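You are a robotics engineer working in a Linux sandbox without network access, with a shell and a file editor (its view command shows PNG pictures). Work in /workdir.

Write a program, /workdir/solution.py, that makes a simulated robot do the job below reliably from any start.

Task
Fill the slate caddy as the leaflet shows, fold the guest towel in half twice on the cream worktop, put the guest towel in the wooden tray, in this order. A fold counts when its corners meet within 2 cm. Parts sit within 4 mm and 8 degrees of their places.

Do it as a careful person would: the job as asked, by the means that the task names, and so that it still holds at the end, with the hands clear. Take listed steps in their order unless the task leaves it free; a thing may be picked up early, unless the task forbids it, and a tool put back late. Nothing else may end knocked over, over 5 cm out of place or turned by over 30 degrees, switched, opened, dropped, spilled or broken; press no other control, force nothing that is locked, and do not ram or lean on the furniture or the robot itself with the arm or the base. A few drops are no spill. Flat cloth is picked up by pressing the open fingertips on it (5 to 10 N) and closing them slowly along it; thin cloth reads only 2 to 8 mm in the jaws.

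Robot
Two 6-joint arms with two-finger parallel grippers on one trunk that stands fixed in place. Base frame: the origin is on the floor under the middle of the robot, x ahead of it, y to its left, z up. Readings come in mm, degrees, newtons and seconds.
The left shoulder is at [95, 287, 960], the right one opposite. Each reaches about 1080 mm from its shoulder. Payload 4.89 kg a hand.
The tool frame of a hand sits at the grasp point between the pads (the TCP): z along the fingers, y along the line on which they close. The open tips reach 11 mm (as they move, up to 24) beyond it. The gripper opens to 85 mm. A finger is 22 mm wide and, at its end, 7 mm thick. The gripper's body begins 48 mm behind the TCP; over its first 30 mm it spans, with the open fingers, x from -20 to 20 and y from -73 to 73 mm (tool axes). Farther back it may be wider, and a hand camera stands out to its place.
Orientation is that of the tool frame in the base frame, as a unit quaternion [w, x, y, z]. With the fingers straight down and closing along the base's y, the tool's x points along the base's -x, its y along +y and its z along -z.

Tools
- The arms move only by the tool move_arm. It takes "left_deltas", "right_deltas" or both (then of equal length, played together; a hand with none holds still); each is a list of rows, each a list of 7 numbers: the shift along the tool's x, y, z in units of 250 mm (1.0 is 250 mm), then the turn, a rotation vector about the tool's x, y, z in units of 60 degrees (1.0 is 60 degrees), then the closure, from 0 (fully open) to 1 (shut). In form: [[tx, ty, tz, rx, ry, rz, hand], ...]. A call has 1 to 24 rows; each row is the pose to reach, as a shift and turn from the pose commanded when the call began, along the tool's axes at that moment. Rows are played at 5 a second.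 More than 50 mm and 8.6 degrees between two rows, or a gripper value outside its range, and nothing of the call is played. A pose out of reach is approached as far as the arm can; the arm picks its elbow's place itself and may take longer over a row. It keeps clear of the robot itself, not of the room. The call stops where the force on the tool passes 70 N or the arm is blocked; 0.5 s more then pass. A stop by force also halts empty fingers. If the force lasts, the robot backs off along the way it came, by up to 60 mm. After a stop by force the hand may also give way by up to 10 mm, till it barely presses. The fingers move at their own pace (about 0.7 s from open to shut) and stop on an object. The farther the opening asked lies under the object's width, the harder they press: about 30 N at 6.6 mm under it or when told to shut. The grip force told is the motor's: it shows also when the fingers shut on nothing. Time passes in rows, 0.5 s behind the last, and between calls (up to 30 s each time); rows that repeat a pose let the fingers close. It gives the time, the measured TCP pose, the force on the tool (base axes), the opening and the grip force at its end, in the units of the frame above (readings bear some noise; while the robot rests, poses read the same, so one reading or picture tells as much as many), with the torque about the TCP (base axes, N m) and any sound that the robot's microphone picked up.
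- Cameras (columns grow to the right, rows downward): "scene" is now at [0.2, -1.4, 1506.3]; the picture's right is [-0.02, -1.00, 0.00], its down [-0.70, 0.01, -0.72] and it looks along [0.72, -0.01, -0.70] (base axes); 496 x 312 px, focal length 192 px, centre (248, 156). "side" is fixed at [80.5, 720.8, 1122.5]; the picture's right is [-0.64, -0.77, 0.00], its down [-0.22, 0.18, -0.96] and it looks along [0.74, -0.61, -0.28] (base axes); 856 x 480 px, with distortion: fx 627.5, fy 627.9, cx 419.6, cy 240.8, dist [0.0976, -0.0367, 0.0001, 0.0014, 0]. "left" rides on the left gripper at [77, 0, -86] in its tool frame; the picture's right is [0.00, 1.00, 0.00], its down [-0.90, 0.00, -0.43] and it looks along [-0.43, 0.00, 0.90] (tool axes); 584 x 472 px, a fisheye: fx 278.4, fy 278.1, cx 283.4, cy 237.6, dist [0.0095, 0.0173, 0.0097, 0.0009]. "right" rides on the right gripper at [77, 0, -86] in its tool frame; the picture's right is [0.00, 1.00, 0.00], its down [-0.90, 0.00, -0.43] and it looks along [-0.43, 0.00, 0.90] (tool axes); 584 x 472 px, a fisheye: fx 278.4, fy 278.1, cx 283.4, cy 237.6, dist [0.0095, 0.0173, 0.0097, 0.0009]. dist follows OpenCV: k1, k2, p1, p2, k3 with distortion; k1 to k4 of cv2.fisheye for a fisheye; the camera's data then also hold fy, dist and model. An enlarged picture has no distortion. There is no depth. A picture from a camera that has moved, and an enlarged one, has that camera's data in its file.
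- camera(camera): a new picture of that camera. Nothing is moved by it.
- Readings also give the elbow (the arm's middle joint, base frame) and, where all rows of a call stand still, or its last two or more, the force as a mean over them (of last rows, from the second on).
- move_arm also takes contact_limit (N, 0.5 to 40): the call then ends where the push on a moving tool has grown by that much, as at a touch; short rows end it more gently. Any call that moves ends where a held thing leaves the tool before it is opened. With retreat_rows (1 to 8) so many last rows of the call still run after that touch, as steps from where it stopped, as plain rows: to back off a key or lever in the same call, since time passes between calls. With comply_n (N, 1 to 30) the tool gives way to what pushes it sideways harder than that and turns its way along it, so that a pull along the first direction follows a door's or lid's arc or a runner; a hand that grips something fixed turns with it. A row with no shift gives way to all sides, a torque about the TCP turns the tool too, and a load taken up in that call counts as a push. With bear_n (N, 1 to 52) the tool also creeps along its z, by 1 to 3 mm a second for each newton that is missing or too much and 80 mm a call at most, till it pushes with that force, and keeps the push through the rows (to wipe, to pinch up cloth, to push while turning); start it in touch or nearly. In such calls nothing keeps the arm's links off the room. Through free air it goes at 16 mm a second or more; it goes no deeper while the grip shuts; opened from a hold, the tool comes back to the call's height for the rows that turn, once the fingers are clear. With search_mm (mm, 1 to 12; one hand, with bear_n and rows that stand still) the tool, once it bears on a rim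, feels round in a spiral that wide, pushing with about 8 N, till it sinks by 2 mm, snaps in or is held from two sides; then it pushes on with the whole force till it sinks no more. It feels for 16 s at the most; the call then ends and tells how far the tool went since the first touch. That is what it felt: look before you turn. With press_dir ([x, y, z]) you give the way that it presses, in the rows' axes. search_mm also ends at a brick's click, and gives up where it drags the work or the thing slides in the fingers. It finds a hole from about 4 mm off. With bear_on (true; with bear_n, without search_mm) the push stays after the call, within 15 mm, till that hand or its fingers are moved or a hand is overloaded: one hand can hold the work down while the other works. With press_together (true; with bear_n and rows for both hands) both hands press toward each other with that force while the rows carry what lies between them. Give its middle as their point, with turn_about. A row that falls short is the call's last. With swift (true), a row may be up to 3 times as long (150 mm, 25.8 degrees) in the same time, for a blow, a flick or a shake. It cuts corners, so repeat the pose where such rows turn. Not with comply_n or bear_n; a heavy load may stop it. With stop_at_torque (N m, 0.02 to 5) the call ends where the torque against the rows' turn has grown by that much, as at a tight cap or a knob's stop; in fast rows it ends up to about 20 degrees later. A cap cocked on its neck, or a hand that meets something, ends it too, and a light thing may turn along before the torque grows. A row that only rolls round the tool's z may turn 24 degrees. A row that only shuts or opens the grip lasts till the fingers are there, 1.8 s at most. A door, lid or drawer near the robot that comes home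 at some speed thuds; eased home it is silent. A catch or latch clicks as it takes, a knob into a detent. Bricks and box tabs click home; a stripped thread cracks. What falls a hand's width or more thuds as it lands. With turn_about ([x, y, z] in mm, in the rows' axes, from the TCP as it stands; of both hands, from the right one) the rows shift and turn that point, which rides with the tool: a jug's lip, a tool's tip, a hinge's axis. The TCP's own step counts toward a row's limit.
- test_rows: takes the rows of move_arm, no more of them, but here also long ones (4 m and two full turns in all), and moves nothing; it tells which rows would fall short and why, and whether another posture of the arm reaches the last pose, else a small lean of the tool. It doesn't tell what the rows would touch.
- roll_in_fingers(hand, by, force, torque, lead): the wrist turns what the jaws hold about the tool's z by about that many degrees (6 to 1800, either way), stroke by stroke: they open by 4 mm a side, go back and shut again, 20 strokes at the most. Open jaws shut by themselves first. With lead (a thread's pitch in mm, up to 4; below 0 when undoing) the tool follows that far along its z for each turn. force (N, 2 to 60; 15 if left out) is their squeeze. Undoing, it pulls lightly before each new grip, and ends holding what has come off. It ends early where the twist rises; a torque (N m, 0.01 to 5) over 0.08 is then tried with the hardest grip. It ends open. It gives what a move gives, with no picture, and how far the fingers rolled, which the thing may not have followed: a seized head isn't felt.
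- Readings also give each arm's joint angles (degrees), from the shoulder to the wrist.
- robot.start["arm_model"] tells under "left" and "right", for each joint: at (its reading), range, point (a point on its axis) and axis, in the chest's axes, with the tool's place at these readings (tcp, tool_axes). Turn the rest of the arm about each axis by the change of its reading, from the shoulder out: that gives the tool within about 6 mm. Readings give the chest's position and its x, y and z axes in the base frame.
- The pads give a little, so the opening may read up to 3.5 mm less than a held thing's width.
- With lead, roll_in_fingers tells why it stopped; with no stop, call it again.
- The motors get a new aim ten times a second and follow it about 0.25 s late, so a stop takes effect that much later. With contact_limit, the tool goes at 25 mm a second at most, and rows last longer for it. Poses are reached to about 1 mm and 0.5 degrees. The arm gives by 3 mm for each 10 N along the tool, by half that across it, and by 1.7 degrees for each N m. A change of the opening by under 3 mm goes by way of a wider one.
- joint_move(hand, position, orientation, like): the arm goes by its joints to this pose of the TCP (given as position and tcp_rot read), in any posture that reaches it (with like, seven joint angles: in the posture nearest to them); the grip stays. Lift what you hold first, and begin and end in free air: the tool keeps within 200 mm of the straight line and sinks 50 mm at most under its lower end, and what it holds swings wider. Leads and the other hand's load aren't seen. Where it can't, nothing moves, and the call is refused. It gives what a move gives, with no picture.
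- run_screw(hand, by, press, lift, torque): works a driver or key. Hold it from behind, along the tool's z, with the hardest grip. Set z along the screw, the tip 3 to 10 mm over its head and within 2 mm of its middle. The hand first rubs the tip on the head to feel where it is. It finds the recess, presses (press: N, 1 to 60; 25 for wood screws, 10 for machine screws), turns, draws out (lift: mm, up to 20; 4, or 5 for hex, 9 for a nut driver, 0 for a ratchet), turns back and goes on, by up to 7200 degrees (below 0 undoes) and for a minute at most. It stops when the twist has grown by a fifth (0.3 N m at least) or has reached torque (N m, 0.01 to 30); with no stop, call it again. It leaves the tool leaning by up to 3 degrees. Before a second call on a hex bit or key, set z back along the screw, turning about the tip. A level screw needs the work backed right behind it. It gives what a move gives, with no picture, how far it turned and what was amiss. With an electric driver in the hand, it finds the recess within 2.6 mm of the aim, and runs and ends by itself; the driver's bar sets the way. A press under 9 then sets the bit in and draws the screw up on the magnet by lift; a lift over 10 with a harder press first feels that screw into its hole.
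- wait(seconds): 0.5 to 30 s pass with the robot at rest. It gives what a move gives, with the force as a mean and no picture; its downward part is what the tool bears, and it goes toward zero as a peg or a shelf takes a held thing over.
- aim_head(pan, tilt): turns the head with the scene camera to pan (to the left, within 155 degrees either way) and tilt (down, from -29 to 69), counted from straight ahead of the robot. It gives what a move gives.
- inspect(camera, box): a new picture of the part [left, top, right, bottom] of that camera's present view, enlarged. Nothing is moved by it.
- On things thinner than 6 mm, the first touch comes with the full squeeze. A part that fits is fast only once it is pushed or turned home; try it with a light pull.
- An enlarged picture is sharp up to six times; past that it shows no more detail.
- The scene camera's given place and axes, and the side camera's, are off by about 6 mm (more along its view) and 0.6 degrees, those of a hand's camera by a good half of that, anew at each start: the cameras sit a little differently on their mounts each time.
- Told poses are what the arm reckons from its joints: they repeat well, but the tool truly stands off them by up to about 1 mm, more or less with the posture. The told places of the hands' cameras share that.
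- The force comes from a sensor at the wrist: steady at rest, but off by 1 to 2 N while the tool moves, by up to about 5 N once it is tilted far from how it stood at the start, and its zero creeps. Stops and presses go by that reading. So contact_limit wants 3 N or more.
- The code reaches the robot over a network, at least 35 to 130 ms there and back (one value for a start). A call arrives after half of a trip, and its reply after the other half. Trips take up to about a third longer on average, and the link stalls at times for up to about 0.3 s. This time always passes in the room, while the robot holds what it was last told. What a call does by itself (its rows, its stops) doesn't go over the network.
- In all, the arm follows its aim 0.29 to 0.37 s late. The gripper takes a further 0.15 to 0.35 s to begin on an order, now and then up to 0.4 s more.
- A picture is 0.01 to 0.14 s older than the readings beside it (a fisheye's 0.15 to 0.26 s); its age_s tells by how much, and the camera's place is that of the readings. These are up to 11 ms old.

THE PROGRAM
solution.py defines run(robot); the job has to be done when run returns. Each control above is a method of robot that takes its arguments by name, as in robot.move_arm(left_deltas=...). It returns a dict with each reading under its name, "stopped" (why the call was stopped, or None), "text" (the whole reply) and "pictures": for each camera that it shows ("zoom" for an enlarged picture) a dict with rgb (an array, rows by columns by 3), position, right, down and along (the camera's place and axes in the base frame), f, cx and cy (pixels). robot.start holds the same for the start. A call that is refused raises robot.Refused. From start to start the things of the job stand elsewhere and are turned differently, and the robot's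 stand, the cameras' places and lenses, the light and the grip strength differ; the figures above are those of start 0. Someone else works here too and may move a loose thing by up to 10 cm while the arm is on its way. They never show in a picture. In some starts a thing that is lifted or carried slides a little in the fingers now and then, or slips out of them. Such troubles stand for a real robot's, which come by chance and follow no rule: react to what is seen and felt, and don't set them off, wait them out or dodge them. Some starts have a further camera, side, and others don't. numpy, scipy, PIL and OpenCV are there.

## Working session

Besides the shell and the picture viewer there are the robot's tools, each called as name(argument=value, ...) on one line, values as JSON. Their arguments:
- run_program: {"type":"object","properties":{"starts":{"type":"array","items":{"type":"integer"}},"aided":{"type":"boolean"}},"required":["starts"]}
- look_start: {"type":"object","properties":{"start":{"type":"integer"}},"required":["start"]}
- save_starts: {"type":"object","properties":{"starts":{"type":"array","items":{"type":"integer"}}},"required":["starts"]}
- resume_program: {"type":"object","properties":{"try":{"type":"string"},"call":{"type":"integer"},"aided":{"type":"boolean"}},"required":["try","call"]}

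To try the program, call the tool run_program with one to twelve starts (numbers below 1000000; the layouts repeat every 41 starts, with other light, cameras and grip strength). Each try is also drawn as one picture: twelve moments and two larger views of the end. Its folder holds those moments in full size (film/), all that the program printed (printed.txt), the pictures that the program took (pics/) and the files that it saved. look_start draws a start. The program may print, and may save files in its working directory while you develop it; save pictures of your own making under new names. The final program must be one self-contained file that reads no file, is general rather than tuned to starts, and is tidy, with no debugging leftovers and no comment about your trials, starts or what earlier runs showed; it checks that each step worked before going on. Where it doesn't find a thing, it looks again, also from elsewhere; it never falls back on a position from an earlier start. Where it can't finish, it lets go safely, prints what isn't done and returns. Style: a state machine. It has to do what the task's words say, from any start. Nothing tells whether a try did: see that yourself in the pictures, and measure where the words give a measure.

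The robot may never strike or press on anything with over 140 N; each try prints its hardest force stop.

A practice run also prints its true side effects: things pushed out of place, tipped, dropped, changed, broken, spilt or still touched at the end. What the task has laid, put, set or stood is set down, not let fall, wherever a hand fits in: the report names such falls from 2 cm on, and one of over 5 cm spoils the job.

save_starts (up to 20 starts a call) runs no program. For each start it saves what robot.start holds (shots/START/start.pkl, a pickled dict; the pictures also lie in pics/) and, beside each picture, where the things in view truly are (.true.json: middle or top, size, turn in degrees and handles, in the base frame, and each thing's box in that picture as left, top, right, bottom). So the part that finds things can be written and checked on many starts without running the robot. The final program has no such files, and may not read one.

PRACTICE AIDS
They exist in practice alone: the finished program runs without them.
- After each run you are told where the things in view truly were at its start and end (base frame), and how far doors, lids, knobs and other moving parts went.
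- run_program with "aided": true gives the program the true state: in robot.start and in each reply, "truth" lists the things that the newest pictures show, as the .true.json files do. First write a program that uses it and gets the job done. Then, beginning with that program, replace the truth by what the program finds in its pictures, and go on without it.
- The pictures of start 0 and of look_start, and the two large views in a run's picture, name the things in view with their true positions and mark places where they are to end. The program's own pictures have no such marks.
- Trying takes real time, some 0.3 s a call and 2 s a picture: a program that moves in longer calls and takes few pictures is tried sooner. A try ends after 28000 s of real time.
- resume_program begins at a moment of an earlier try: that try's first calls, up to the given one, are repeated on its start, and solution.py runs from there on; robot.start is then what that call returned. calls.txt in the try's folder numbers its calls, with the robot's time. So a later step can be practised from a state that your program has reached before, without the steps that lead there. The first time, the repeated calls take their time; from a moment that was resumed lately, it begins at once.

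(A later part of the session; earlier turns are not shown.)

```bash
cd /workdir; ls; ls dev; wc -l dev/*.py
```

```text
__pycache__
dev
out
pics
runs
shots
solution.py
start0
a_base.py
b_view.py
c_shapes.py
d_find.py
e1.py
e10.py
e11.py
e12.py
e13.py
e14.py
e15.py
e2.py
e3.py
e4.py
e5.py
e6.py
e7.py
e8.py
e9.py
ed.py
f_grip.py
folds.py
g_caddy.py
h_cloth.py
h_spread.py
hang.py
heaps.py
i_fold.py
i_job.py
last.sh
ld.py
lib.py
mk.sh
mm.sh
mont.py
odd.sh
py
r_all.py
r_caddy.py
r_exp.py
r_towel.py
s1.py
seek.sh
states.sh
summ.py
t_find.py
t_kin.py
tags.py
tcal.py
v_scan.py
vv.py
x0.py
x_dev.py
x_fold.py
x_log.py
   285 dev/a_base.py
   144 dev/b_view.py
   367 dev/c_shapes.py
   216 dev/d_find.py
    27 dev/e1.py
    16 dev/e10.py
    16 dev/e11.py
    34 dev/e12.py
     9 dev/e13.py
    21 dev/e14.py
    15 dev/e15.py
    28 dev/e2.py
    58 dev/e3.py
    31 dev/e4.py
    47 dev/e5.py
    18 dev/e6.py
    71 dev/e7.py
    23 dev/e8.py
    24 dev/e9.py
     4 dev/ed.py
    82 dev/f_grip.py
    17 dev/folds.py
   459 dev/g_caddy.py
   159 dev/h_cloth.py
   411 dev/h_spread.py
    20 dev/hang.py
    20 dev/heaps.py
   225 dev/i_fold.py
    54 dev/i_job.py
     8 dev/ld.py
    11 dev/lib.py
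    17 dev/mont.py
     6 dev/r_all.py
    11 dev/r_caddy.py
    65 dev/r_exp.py
     7 dev/r_towel.py
    33 dev/s1.py
    12 dev/summ.py
    19 dev/t_find.py
    25 dev/t_kin.py
    13 dev/tags.py
    23 dev/tcal.py
    19 dev/v_scan.py
    29 dev/vv.py
    77 dev/x0.py
    44 dev/x_dev.py
    23 dev/x_fold.py
    90 dev/x_log.py
  3433 total
0:(820,-335) g504 p383; 1:(770,-435) g363 p589; 2:(820,-335) g435 p556; 3:(770,-435) g365 p494; 4:(770,-335) g430 p616; 5:(770,-285) g368 p505; 6:(820,-335) g477 p423; 7:(770,-285) g457 p379; 8:(770,-335) g388 p403; 9:(770,-335) g434 p557; 10:(770,-335) g384 p601; 11:(820,-435) g406 p598; 12:(820,-335) g394 p567; 13:(770,-235) g453 p335; 14:(770,-435) g393 p547; 15:(770,-435) g377 p597; 16:(770,-235) g424 p601; 17:(770,-235) g369 p524; 18:(770,-435) g421 p574; 19:(770,-385) g367 p589; 20:(770,-435) g494 p449; 21:(820,-335) g421 p590; 22:(770,-435) g396 p637; 23:(770,-235) g453 p613; 24:(770,-435) g383 p549; 25:(770,-435) g471 p348; 26:(770,-435) g392 p526; 27:(770,-435) g515 p403; 28:(770,-335) g374 p564; 29:(770,-435) g410 p520; 30:(770,-435) g446 p643; 31:(770,-435) g469 p311; 32:(770,-435) g482 p443; 33:(820,-385) g498 p360; 34:(770,-235) g499 p378; 35:(770,-335) g485 p375; 36:(770,-285) g398 p530; 37:(770,-435) g510 p386; 38:(770,-435) g388 p583; 39:(770,-435) g375 p512; 40:(770,-285) g395 p645
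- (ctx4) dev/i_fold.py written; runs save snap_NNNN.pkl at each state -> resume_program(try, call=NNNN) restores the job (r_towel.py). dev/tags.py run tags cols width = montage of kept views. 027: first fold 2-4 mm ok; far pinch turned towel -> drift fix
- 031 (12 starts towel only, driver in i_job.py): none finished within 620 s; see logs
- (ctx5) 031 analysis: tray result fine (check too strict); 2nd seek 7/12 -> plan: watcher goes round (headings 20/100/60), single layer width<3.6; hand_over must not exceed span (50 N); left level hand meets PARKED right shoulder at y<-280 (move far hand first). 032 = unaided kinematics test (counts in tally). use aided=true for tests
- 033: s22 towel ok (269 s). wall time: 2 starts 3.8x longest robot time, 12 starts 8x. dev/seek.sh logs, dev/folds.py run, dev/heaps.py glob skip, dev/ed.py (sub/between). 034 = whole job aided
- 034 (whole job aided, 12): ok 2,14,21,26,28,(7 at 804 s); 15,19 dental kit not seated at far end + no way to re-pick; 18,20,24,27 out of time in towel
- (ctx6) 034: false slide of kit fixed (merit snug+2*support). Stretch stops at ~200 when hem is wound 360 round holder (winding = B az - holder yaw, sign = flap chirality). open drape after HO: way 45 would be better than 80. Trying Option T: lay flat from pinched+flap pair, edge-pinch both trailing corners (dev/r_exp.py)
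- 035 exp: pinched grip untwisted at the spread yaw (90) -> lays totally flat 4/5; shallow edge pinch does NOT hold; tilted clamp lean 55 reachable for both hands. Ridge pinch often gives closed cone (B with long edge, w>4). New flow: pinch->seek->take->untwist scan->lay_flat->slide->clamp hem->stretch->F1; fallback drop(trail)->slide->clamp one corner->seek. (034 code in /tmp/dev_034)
```

```bash
cd /workdir/dev; cat a_base.py
```

```text
from collections import Counter
from copy import copy
from functools import cached_property
from itertools import permutations

import cv2
import numpy as np
from scipy import ndimage
from scipy.optimize import least_squares
from scipy.spatial.distance import cdist
from scipy.spatial.transform import Rotation

HANDS = ("left", "right")
UP = np.array([0.0, 0.0, 1.0])


class Trouble(Exception):
    """A step did not work."""


def unit(v):
    v = np.asarray(v, float)
    return v / max(np.linalg.norm(v), 1e-9)


def dist(a, b):
    return float(np.linalg.norm(np.asarray(a, float) - np.asarray(b, float)))


def heading(degrees):
    return np.array([np.cos(np.radians(degrees)), np.sin(np.radians(degrees))])


def bearing(v):
    return float(np.degrees(np.arctan2(v[1], v[0])))


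def wrap(angle, period=360.0):
    return (angle + period / 2) % period - period / 2


def across(v):
    return np.array([-v[1], v[0]])


def at(xy, z):
    return np.array([xy[0], xy[1], z], float)


def turn(rotvec_degrees):
    return Rotation.from_rotvec(np.asarray(rotvec_degrees, float), degrees=True).as_matrix()


def spin(degrees):
    c, s = heading(degrees)
    return np.array([[c, -s, 0], [s, c, 0], [0, 0, 1.0]])


# ----------------------------------------------------------------------------
# Poses and kinematics
# ----------------------------------------------------------------------------

FINGERS_DOWN = np.diag([-1.0, 1.0, -1.0])
ARM_BASE = {"left": np.array([60.0, 420.0, 960.0]), "right": np.array([60.0, -420.0, 960.0])}
INWARD = {"left": -1.0, "right": 1.0}
UPPER_ARM, FOREARM, WRIST_SIDE, WRIST_OUT, WRIST_TO_TCP = 425.0, 392.1, 133.3, 99.7, 242.0
CAMERA_ON_HAND = np.array([77.0, 0.0, -86.0])
FULL_OPENING = 85.0


class Pose:
    """A place of the TCP with the fingers' direction and opening.

    The fingers point down and are turned by yaw (at 0 they close along y and the hand's
    camera looks ahead); then they lean toward the level vector lean by its length in degrees.
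    """

    def __init__(self, p, yaw=0.0, lean=(0.0, 0.0), gap=FULL_OPENING):
        self.p = np.array(p, float)
        self.yaw = float(yaw)
        self.lean = np.array(lean, float)
        self.gap = float(gap)

    @classmethod
    def from_matrix(cls, p, matrix, gap=FULL_OPENING):
        z = matrix[:, 2]
        lean = unit(z[:2]) * np.degrees(np.arccos(np.clip(-z[2], -1, 1)))
        level = turn([lean[1], -lean[0], 0]).T @ matrix
        return cls(p, bearing(-level[:, 0]), lean, gap)

    @property
    def R(self):
        return turn([self.lean[1], -self.lean[0], 0]) @ spin(self.yaw) @ FINGERS_DOWN

    @property
    def level(self):
        return np.linalg.norm(self.lean) > 62

    def but(self, **changes):
        values = dict(p=self.p, yaw=self.yaw, lean=self.lean, gap=self.gap)
        values.update(changes)
        return Pose(**values)

    def moved(self, shift):
        return self.but(p=self.p + shift)

    def backed(self, length):
        return self.moved(-length * self.R[:, 2])

    def lifted(self, z):
        return self.but(p=at(self.p, z))

    def toward(self, other, t):
        return Pose(self.p + (other.p - self.p) * t, self.yaw + (other.yaw - self.yaw) * t,
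                    self.lean + (other.lean - self.lean) * t, self.gap + (other.gap - self.gap) * t)


def outward(hand, p):
    """The direction, in degrees, in which the arm lies when its hand is over p."""
    d = np.asarray(p)[:2] - ARM_BASE[hand][:2]
    side = np.arcsin(min(1.0, WRIST_SIDE / np.linalg.norm(d)))
    return bearing(d) - INWARD[hand] * np.degrees(side)


def unwound(hand, p, yaw, period=360.0):
    """The equivalent yaw that twists the wrist least."""
    middle = outward(hand, p)
    return middle + wrap(yaw - middle, period)


def posture(hand, pose, spare=8.0):
    """The arm's joints in the base frame (elbow and three at the wrist), or None out of reach."""
    R, base = pose.R, ARM_BASE[hand]
    z = R[:, 2]
    wrist3 = pose.p - WRIST_TO_TCP * z
    if dist(wrist3[:2], base[:2]) < 2 * WRIST_SIDE:
        return None
    u = at(heading(outward(hand, wrist3)), 0)
    n = at(across(u), 0)
    if abs(z @ n) > 0.94:
        return None
    axis = unit(np.cross(z, n))
    wrist2 = wrist3 - WRIST_OUT * axis
    wrist1 = wrist2 - INWARD[hand] * WRIST_SIDE * n
    r, h = (wrist1 - base) @ u, wrist1[2] - base[2]
    span = np.hypot(r, h)
    if not 200 < span < UPPER_ARM + FOREARM - spare:
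        return None
    roll = np.degrees(np.arctan2(np.cross(axis, -R[:, 0]) @ z, -axis @ R[:, 0]))
    if abs(roll) > 168 or abs(pose.yaw - outward(hand, wrist3) + roll) > 90:
        return None
    rise = np.arctan2(h, r) + np.arccos((span ** 2 + UPPER_ARM ** 2 - FOREARM ** 2) / (2 * span * UPPER_ARM))
    elbow = base + UPPER_ARM * (np.cos(rise) * u + np.sin(rise) * UP)
    forearm = np.degrees(np.arctan2((wrist1 - elbow) @ u, (wrist1 - elbow)[2])) % 360
    if forearm + np.degrees(np.arctan2(axis[2], axis @ u)) > 269:
        return None
    return elbow, wrist1, wrist2, wrist3


def reachable(hand, *poses, spare=8.0):
    return all(posture(hand, pose, spare) is not None for pose in poses)


def within_reach(hand, pose, spare=10.0):
    """The pose, leant as little as it takes to reach it: outward or, if its fingers lie level, downward."""
    way = -unit(pose.lean) if pose.level else heading(outward(hand, pose.p))
    for tilt in range(0, 62, 2):
        leant = pose.but(lean=pose.lean + way * tilt)
        if reachable(hand, leant, spare=spare):
            return leant
    raise Trouble(f"the {hand} hand does not reach {pose.p.round()}")


def limbs(hand, pose):
    """Balls (middles and radii) that cover the hand, the wrist and the forearm."""
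    joints = posture(hand, pose, spare=0.0)
    if joints is None:
        return None
    elbow, wrist1, wrist2, wrist3 = joints
    x, y, z = pose.R.T
    half = pose.gap / 2 + 6
    rods = [(pose.p + 12 * z + side * half * y, pose.p - 45 * z + side * half * y, 13) for side in (-1, 1)]
    rods += [(pose.p - 70 * z - 52 * y, pose.p - 70 * z + 52 * y, 22),
             (pose.p - 105 * z, wrist3 - 20 * z, 45),
             (pose.p - 115 * z, pose.p + pose.R @ CAMERA_ON_HAND, 22),
             (wrist3, wrist2 + 20 * unit(wrist2 - wrist3), 48),
             (wrist2, wrist1 + 20 * unit(wrist1 - wrist2), 48),
             (wrist1, elbow, 48)]
    middles = np.concatenate([np.linspace(a, b, 10) for a, b, _ in rods])
    return middles, np.repeat([radius for _, _, radius in rods], 10)


def clearance(left, right):
    """The room between the two arms at these poses; negative if they meet or do not reach."""
    a, b = limbs("left", left), limbs("right", right)
    if a is None or b is None:
        return -100.0
    return float((np.linalg.norm(a[0][:, None] - b[0][None], axis=2) - a[1][:, None] - b[1][None]).min())


def tip_length(gap):
    """How far the fingertips stand out beyond the TCP at this opening."""
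    return float(np.interp(gap, [0, 20, 35, 51, 68, 85], [24.3, 23.9, 22.8, 20.5, 16.7, 11.0]))


# ----------------------------------------------------------------------------
# Moving
# ----------------------------------------------------------------------------

class Arms:
    """Turns poses in the base frame into the robot's rows and keeps its latest readings."""

    def __init__(self, robot):
        self.robot = robot
        self.readings = robot.start
        self.aim = {}
        for hand in HANDS:
            squeezing = self.readings[hand + "_finger_force"] > 3
            self.aim[hand] = self.measured(hand).but(gap=0 if squeezing else min(self.width(hand), FULL_OPENING))

    def measured(self, hand):
        w, x, y, z = self.readings[hand + "_tcp_rot"]
        pose = Pose.from_matrix(self.readings[hand + "_position"], Rotation.from_quat([x, y, z, w]).as_matrix())
        return pose.but(yaw=unwound(hand, pose.p, pose.yaw), gap=self.width(hand))

    def width(self, hand):
        return self.readings[hand + "_grip_width"]

    def force(self, hand):
        return np.array(self.readings[hand + "_force"])

    def wait(self, seconds):
        self.readings = self.robot.wait(seconds=seconds)

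    def is_off(self, hand):
        pose, aim = self.measured(hand), self.aim[hand]
        return dist(pose.p, aim.p) > 25 or Rotation.from_matrix(pose.R.T @ aim.R).magnitude() > 0.12

    def resync(self, hand):
        """Takes the measured pose as the one from which the next rows count."""
        pose, old = self.measured(hand), self.aim[hand]
        self.aim[hand] = pose.but(yaw=old.yaw + wrap(pose.yaw - old.yaw), gap=old.gap)

    def play(self, rows, **options):
        """Plays lists of poses, one pose a row. Returns why it was stopped, or None."""
        count = max(len(poses) for poses in rows.values())
        rows = {hand: poses + poses[-1:] * (count - len(poses)) for hand, poses in rows.items()}
        for first in range(0, count, 24):
            deltas = {}
            for hand, poses in rows.items():
                origin, back = self.aim[hand].p, self.aim[hand].R.T
                deltas[hand + "_deltas"] = [
                    [*(back @ (pose.p - origin) / 250).tolist(),
                     *(Rotation.from_matrix(back @ pose.R).as_rotvec(degrees=True) / 60).tolist(),
                     float(np.clip(1 - pose.gap / FULL_OPENING, 0, 1))] for pose in poses[first:first + 24]]
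            self.readings = self.robot.move_arm(**deltas, **options)
            stopped = self.readings["stopped"]
            yielding = "bear_n" in options
            short = False
            for hand, poses in rows.items():
                self.aim[hand] = poses[first:first + 24][-1]
                short |= self.is_off(hand) and not (stopped or yielding)
                self.resync(hand)
            if short:
                note('SHORT',self.readings['text'][:330]) #dev
                raise Trouble("an arm fell short of its pose")
            if stopped:
                return stopped
        return None

    def move(self, goals, step=46.0, rows=1, hold=0, **options):
        """Moves hands together along straight legs; goals holds a pose or a list of poses for each hand."""
        legs = {hand: [self.aim[hand]] + (way if isinstance(way, list) else [way]) for hand, way in goals.items()}
        count = max(len(way) for way in legs.values())
        legs = {hand: way + way[-1:] * (count - len(way)) for hand, way in legs.items()}
        played = {hand: [] for hand in legs}
        for k in range(1, count):
            n = rows
            for way in legs.values():
                a, b = way[k - 1], way[k]
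                angle = np.hypot(b.yaw - a.yaw, dist(a.lean, b.lean))
                n = max(n, int(np.ceil(dist(a.p, b.p) / step)), int(np.ceil(angle / 7.5)))
            for hand, way in legs.items():
                played[hand] += [way[k - 1].toward(way[k], j / n) for j in range(1, n + 1)]
        return self.play({hand: poses + poses[-1:] * hold for hand, poses in played.items()}, **options)
```

```bash
cd /workdir/dev; cat h_cloth.py
```

```text
# ----------------------------------------------------------------------------
# Seeing the towel
# ----------------------------------------------------------------------------

TOWEL_WIDTH = 272.0
LEVEL = np.eye(3)[:2]


def cloth_pixels(view):
    """The pixels that show the towel; bluish grey counts only beside its full colour."""
    tinted = view.coloured("towel")
    core = tinted & (view.tints[..., :2] @ unit(TINTS["towel"]) > 0.37)
    return grown(tinted & grown(grown(core, -1), 3), 1)


def straight_line(points):
    """The middle and the direction, from first to last, of a line through these points, and their scatter about it."""
    middle = points.mean(axis=0)
    _, spreads, axes = np.linalg.svd(points - middle, full_matrices=False)
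    return middle, axes[0] * np.sign(axes[0] @ (points[-1] - points[0])), spreads[1] / np.sqrt(len(points))


def crossing(first, second):
    """Where two lines meet; each is given by a point and a direction."""
    steps = np.linalg.lstsq(np.column_stack([first[1], -second[1]]), second[0] - first[0], rcond=None)[0]
    return first[0] + steps[0] * first[1]


class Corner:
    """A point of an outline with the two edges that leave it, and how far each runs straight."""

    def __init__(self, p, edges, lengths):
        self.p, self.edges, self.lengths = p, np.array(edges), np.array(lengths)

    @property
    def angle(self):
        return np.degrees(np.arccos(np.clip(self.edges[0] @ self.edges[1], -1, 1)))

    @property
    def inward(self):
        return unit(self.edges.sum(axis=0))


class Outline:
    """The outline of the largest patch of a mask, as it falls on a plane; it has a point for each mm."""

    def __init__(self, view, mask, origin, axes):
        self.eye, self.origin, self.axes = view.origin, np.array(origin, float), np.array(axes)
        contours, _ = cv2.findContours(mask.astype(np.uint8), cv2.RETR_EXTERNAL, cv2.CHAIN_APPROX_NONE)
        pixels = max(contours, key=cv2.contourArea, default=np.zeros((1, 1, 2)))[:, 0].astype(float)
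        if len(pixels) < 100:
            raise Trouble("the towel is not in view")
        rays, normal = view.rays(ndimage.gaussian_filter1d(pixels, 1.0, axis=0, mode="wrap")), np.cross(*self.axes)
        depths = np.clip((self.origin - self.eye) @ normal / (rays @ normal), 50, 2000)
        flat = (self.eye + rays * depths[:, None] - self.origin) @ self.axes.T
        self.area = cv2.contourArea(flat.astype(np.float32), oriented=True)
        flat, self.area = flat[::1 if self.area > 0 else -1], abs(self.area)
        lengths = np.cumsum(np.linalg.norm(flat - np.roll(flat, 1, axis=0), axis=1))
        self.flat = np.column_stack([np.interp(np.arange(lengths[-1]), lengths, values, period=lengths[-1])
                                     for values in flat.T])
        self.points = self.origin + self.flat @ self.axes
        self.clear = view.shows(view.project(self.points), 5.0) & ~hidden(view, self.points, None, ())

    def run(self, index, first, last):
        """The indices from first to last, counted along the outline from this index."""
        return (index + np.arange(first, last, np.sign(last - first))) % len(self.flat)

    def tips(self, scale, widest):
        """The indices at which the outline, taken at this scale, is pointed, with an angle under widest."""
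        ahead, behind = (np.roll(self.flat, shift, axis=0) - self.flat for shift in (-scale, scale))
        angles = np.degrees(np.arctan2(behind[:, 1], behind[:, 0]) - np.arctan2(ahead[:, 1], ahead[:, 0])) % 360
        sharpest = ndimage.minimum_filter1d(angles, 2 * scale + 1, mode="wrap")
        return [index for index in np.flatnonzero((angles == sharpest) & (angles < widest)) if self.clear[index]]

    def tip(self, index, scale):
        """The outline's point at this index with the chords that leave it."""
        ends = self.points[(index + np.array([scale, -scale])) % len(self.flat)]
        return Corner(self.points[index], [unit(end - self.points[index]) for end in ends], (scale, scale))

    def corner(self, index, longest):
        """Where the straight stretches on both sides of a tip meet."""
        lines = []
        for way in (1, -1):
            for length in range(longest, 10, -4):
                run = self.run(index, 3 * way, length * way)
                middle, edge, scatter = straight_line(self.flat[run])
                if scatter < 0.6 and self.clear[run].all():
                    break
            lines.append((middle, edge, length))
        _, edges, lengths = map(np.array, zip(*lines))
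        p = crossing(*lines)
        p = p if dist(p, self.flat[index]) < 6 else self.flat[index]
        return Corner(self.origin + p @ self.axes, edges @ self.axes, lengths)

    def flat_corners(self):
        """The square corners with long straight edges."""
        corners = [self.corner(index, 44) for index in self.tips(20, 125)]
        return [corner for corner in corners if 76 < corner.angle < 108 and corner.lengths.min() > 30]

    def corner_near(self, xy, reach, longest=44):
        """The square corner that is nearest to this place, or None."""
        corners = [self.corner(index, longest) for index in self.tips(20, 125)]
        return min((corner for corner in corners if dist(corner.p[:2], xy) < reach),
                   key=lambda corner: dist(corner.p[:2], xy), default=None)


def lying_outline(view, z):
    return Outline(view, cloth_pixels(view) & view.past_arms(80.0), UP * z, LEVEL)


def is_hem(left, right):
    """Whether a short edge runs straight between these corners and faces the robot."""
    along = unit(left.p - right.p)
    return (abs(dist(left.p, right.p) - TOWEL_WIDTH - 3) < 14 and along[1] > 0.75
            and min((right.edges @ along).max(), (left.edges @ -along).max()) > 0.97
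            and min(left.inward[0], right.inward[0]) > 0)


def hanging_outline(view, top, facing=None):
    """The outline on an upright plane through top, which faces the camera unless another way is given."""
    facing = unit((top - view.origin)[:2]) if facing is None else facing
    mask = cloth_pixels(view)
    labels, _ = ndimage.label(mask)
    pixels = view.project(top + np.mgrid[-40:41:10, -40:41:10, -300:-100:10].reshape(3, -1).T)
    seen = view.sample(pixels[view.shows(pixels)].round(), labels.astype(np.float32)).astype(int)
    return Outline(view, mask & (labels == np.bincount(seen[seen > 0], minlength=1).argmax()), top,
                   [at(across(facing), 0), UP])


class Flap:
    """A corner that stands out from the hanging towel: its place p and the direction of its lower edge."""

    def __init__(self, eyes, corners):
        rays = [unit(corner.p - eye) for eye, corner in zip(eyes, corners)]
        steps = np.linalg.lstsq(np.column_stack([rays[0], -rays[1]]), eyes[1] - eyes[0], rcond=None)[0]
        ends = [eye + step * ray for eye, step, ray in zip(eyes, steps, rays)]
        self.p, self.doubt = np.mean(ends, axis=0), dist(*ends)
        lower = [min(corner.edges, key=lambda edge: edge[2]) for corner in corners]
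        edge = np.cross(*(np.cross(ray, edge) for ray, edge in zip(rays, lower)))
        self.edge = unit(edge * (edge @ lower[0]))

    def fits_under(self, top):
        """Whether it can be the end of a short edge that hangs from top."""
        depth, aside = top[2] - self.p[2], dist(top[:2], self.p[:2])
        return self.doubt < 10 and 185 < depth < 268 and aside < 150 and self.edge[2] > -0.68


def side_corners(outline, top):
    """The sharp corners at the sides of the hanging towel, about as far below its top as its short edge is long."""
    corners = []
    for index in outline.tips(12, 135):
        corner = outline.corner(index, 28)
        low, high = np.argsort(corner.edges[:, 2])
        if (120 < top[2] - corner.p[2] < 330 and corner.angle < 122 and corner.edges[high, 2] > 0.6
                and -0.8 < corner.edges[low, 2] < 0.4 and corner.lengths[low] > 12):
            corners.append(corner)
    return corners
```

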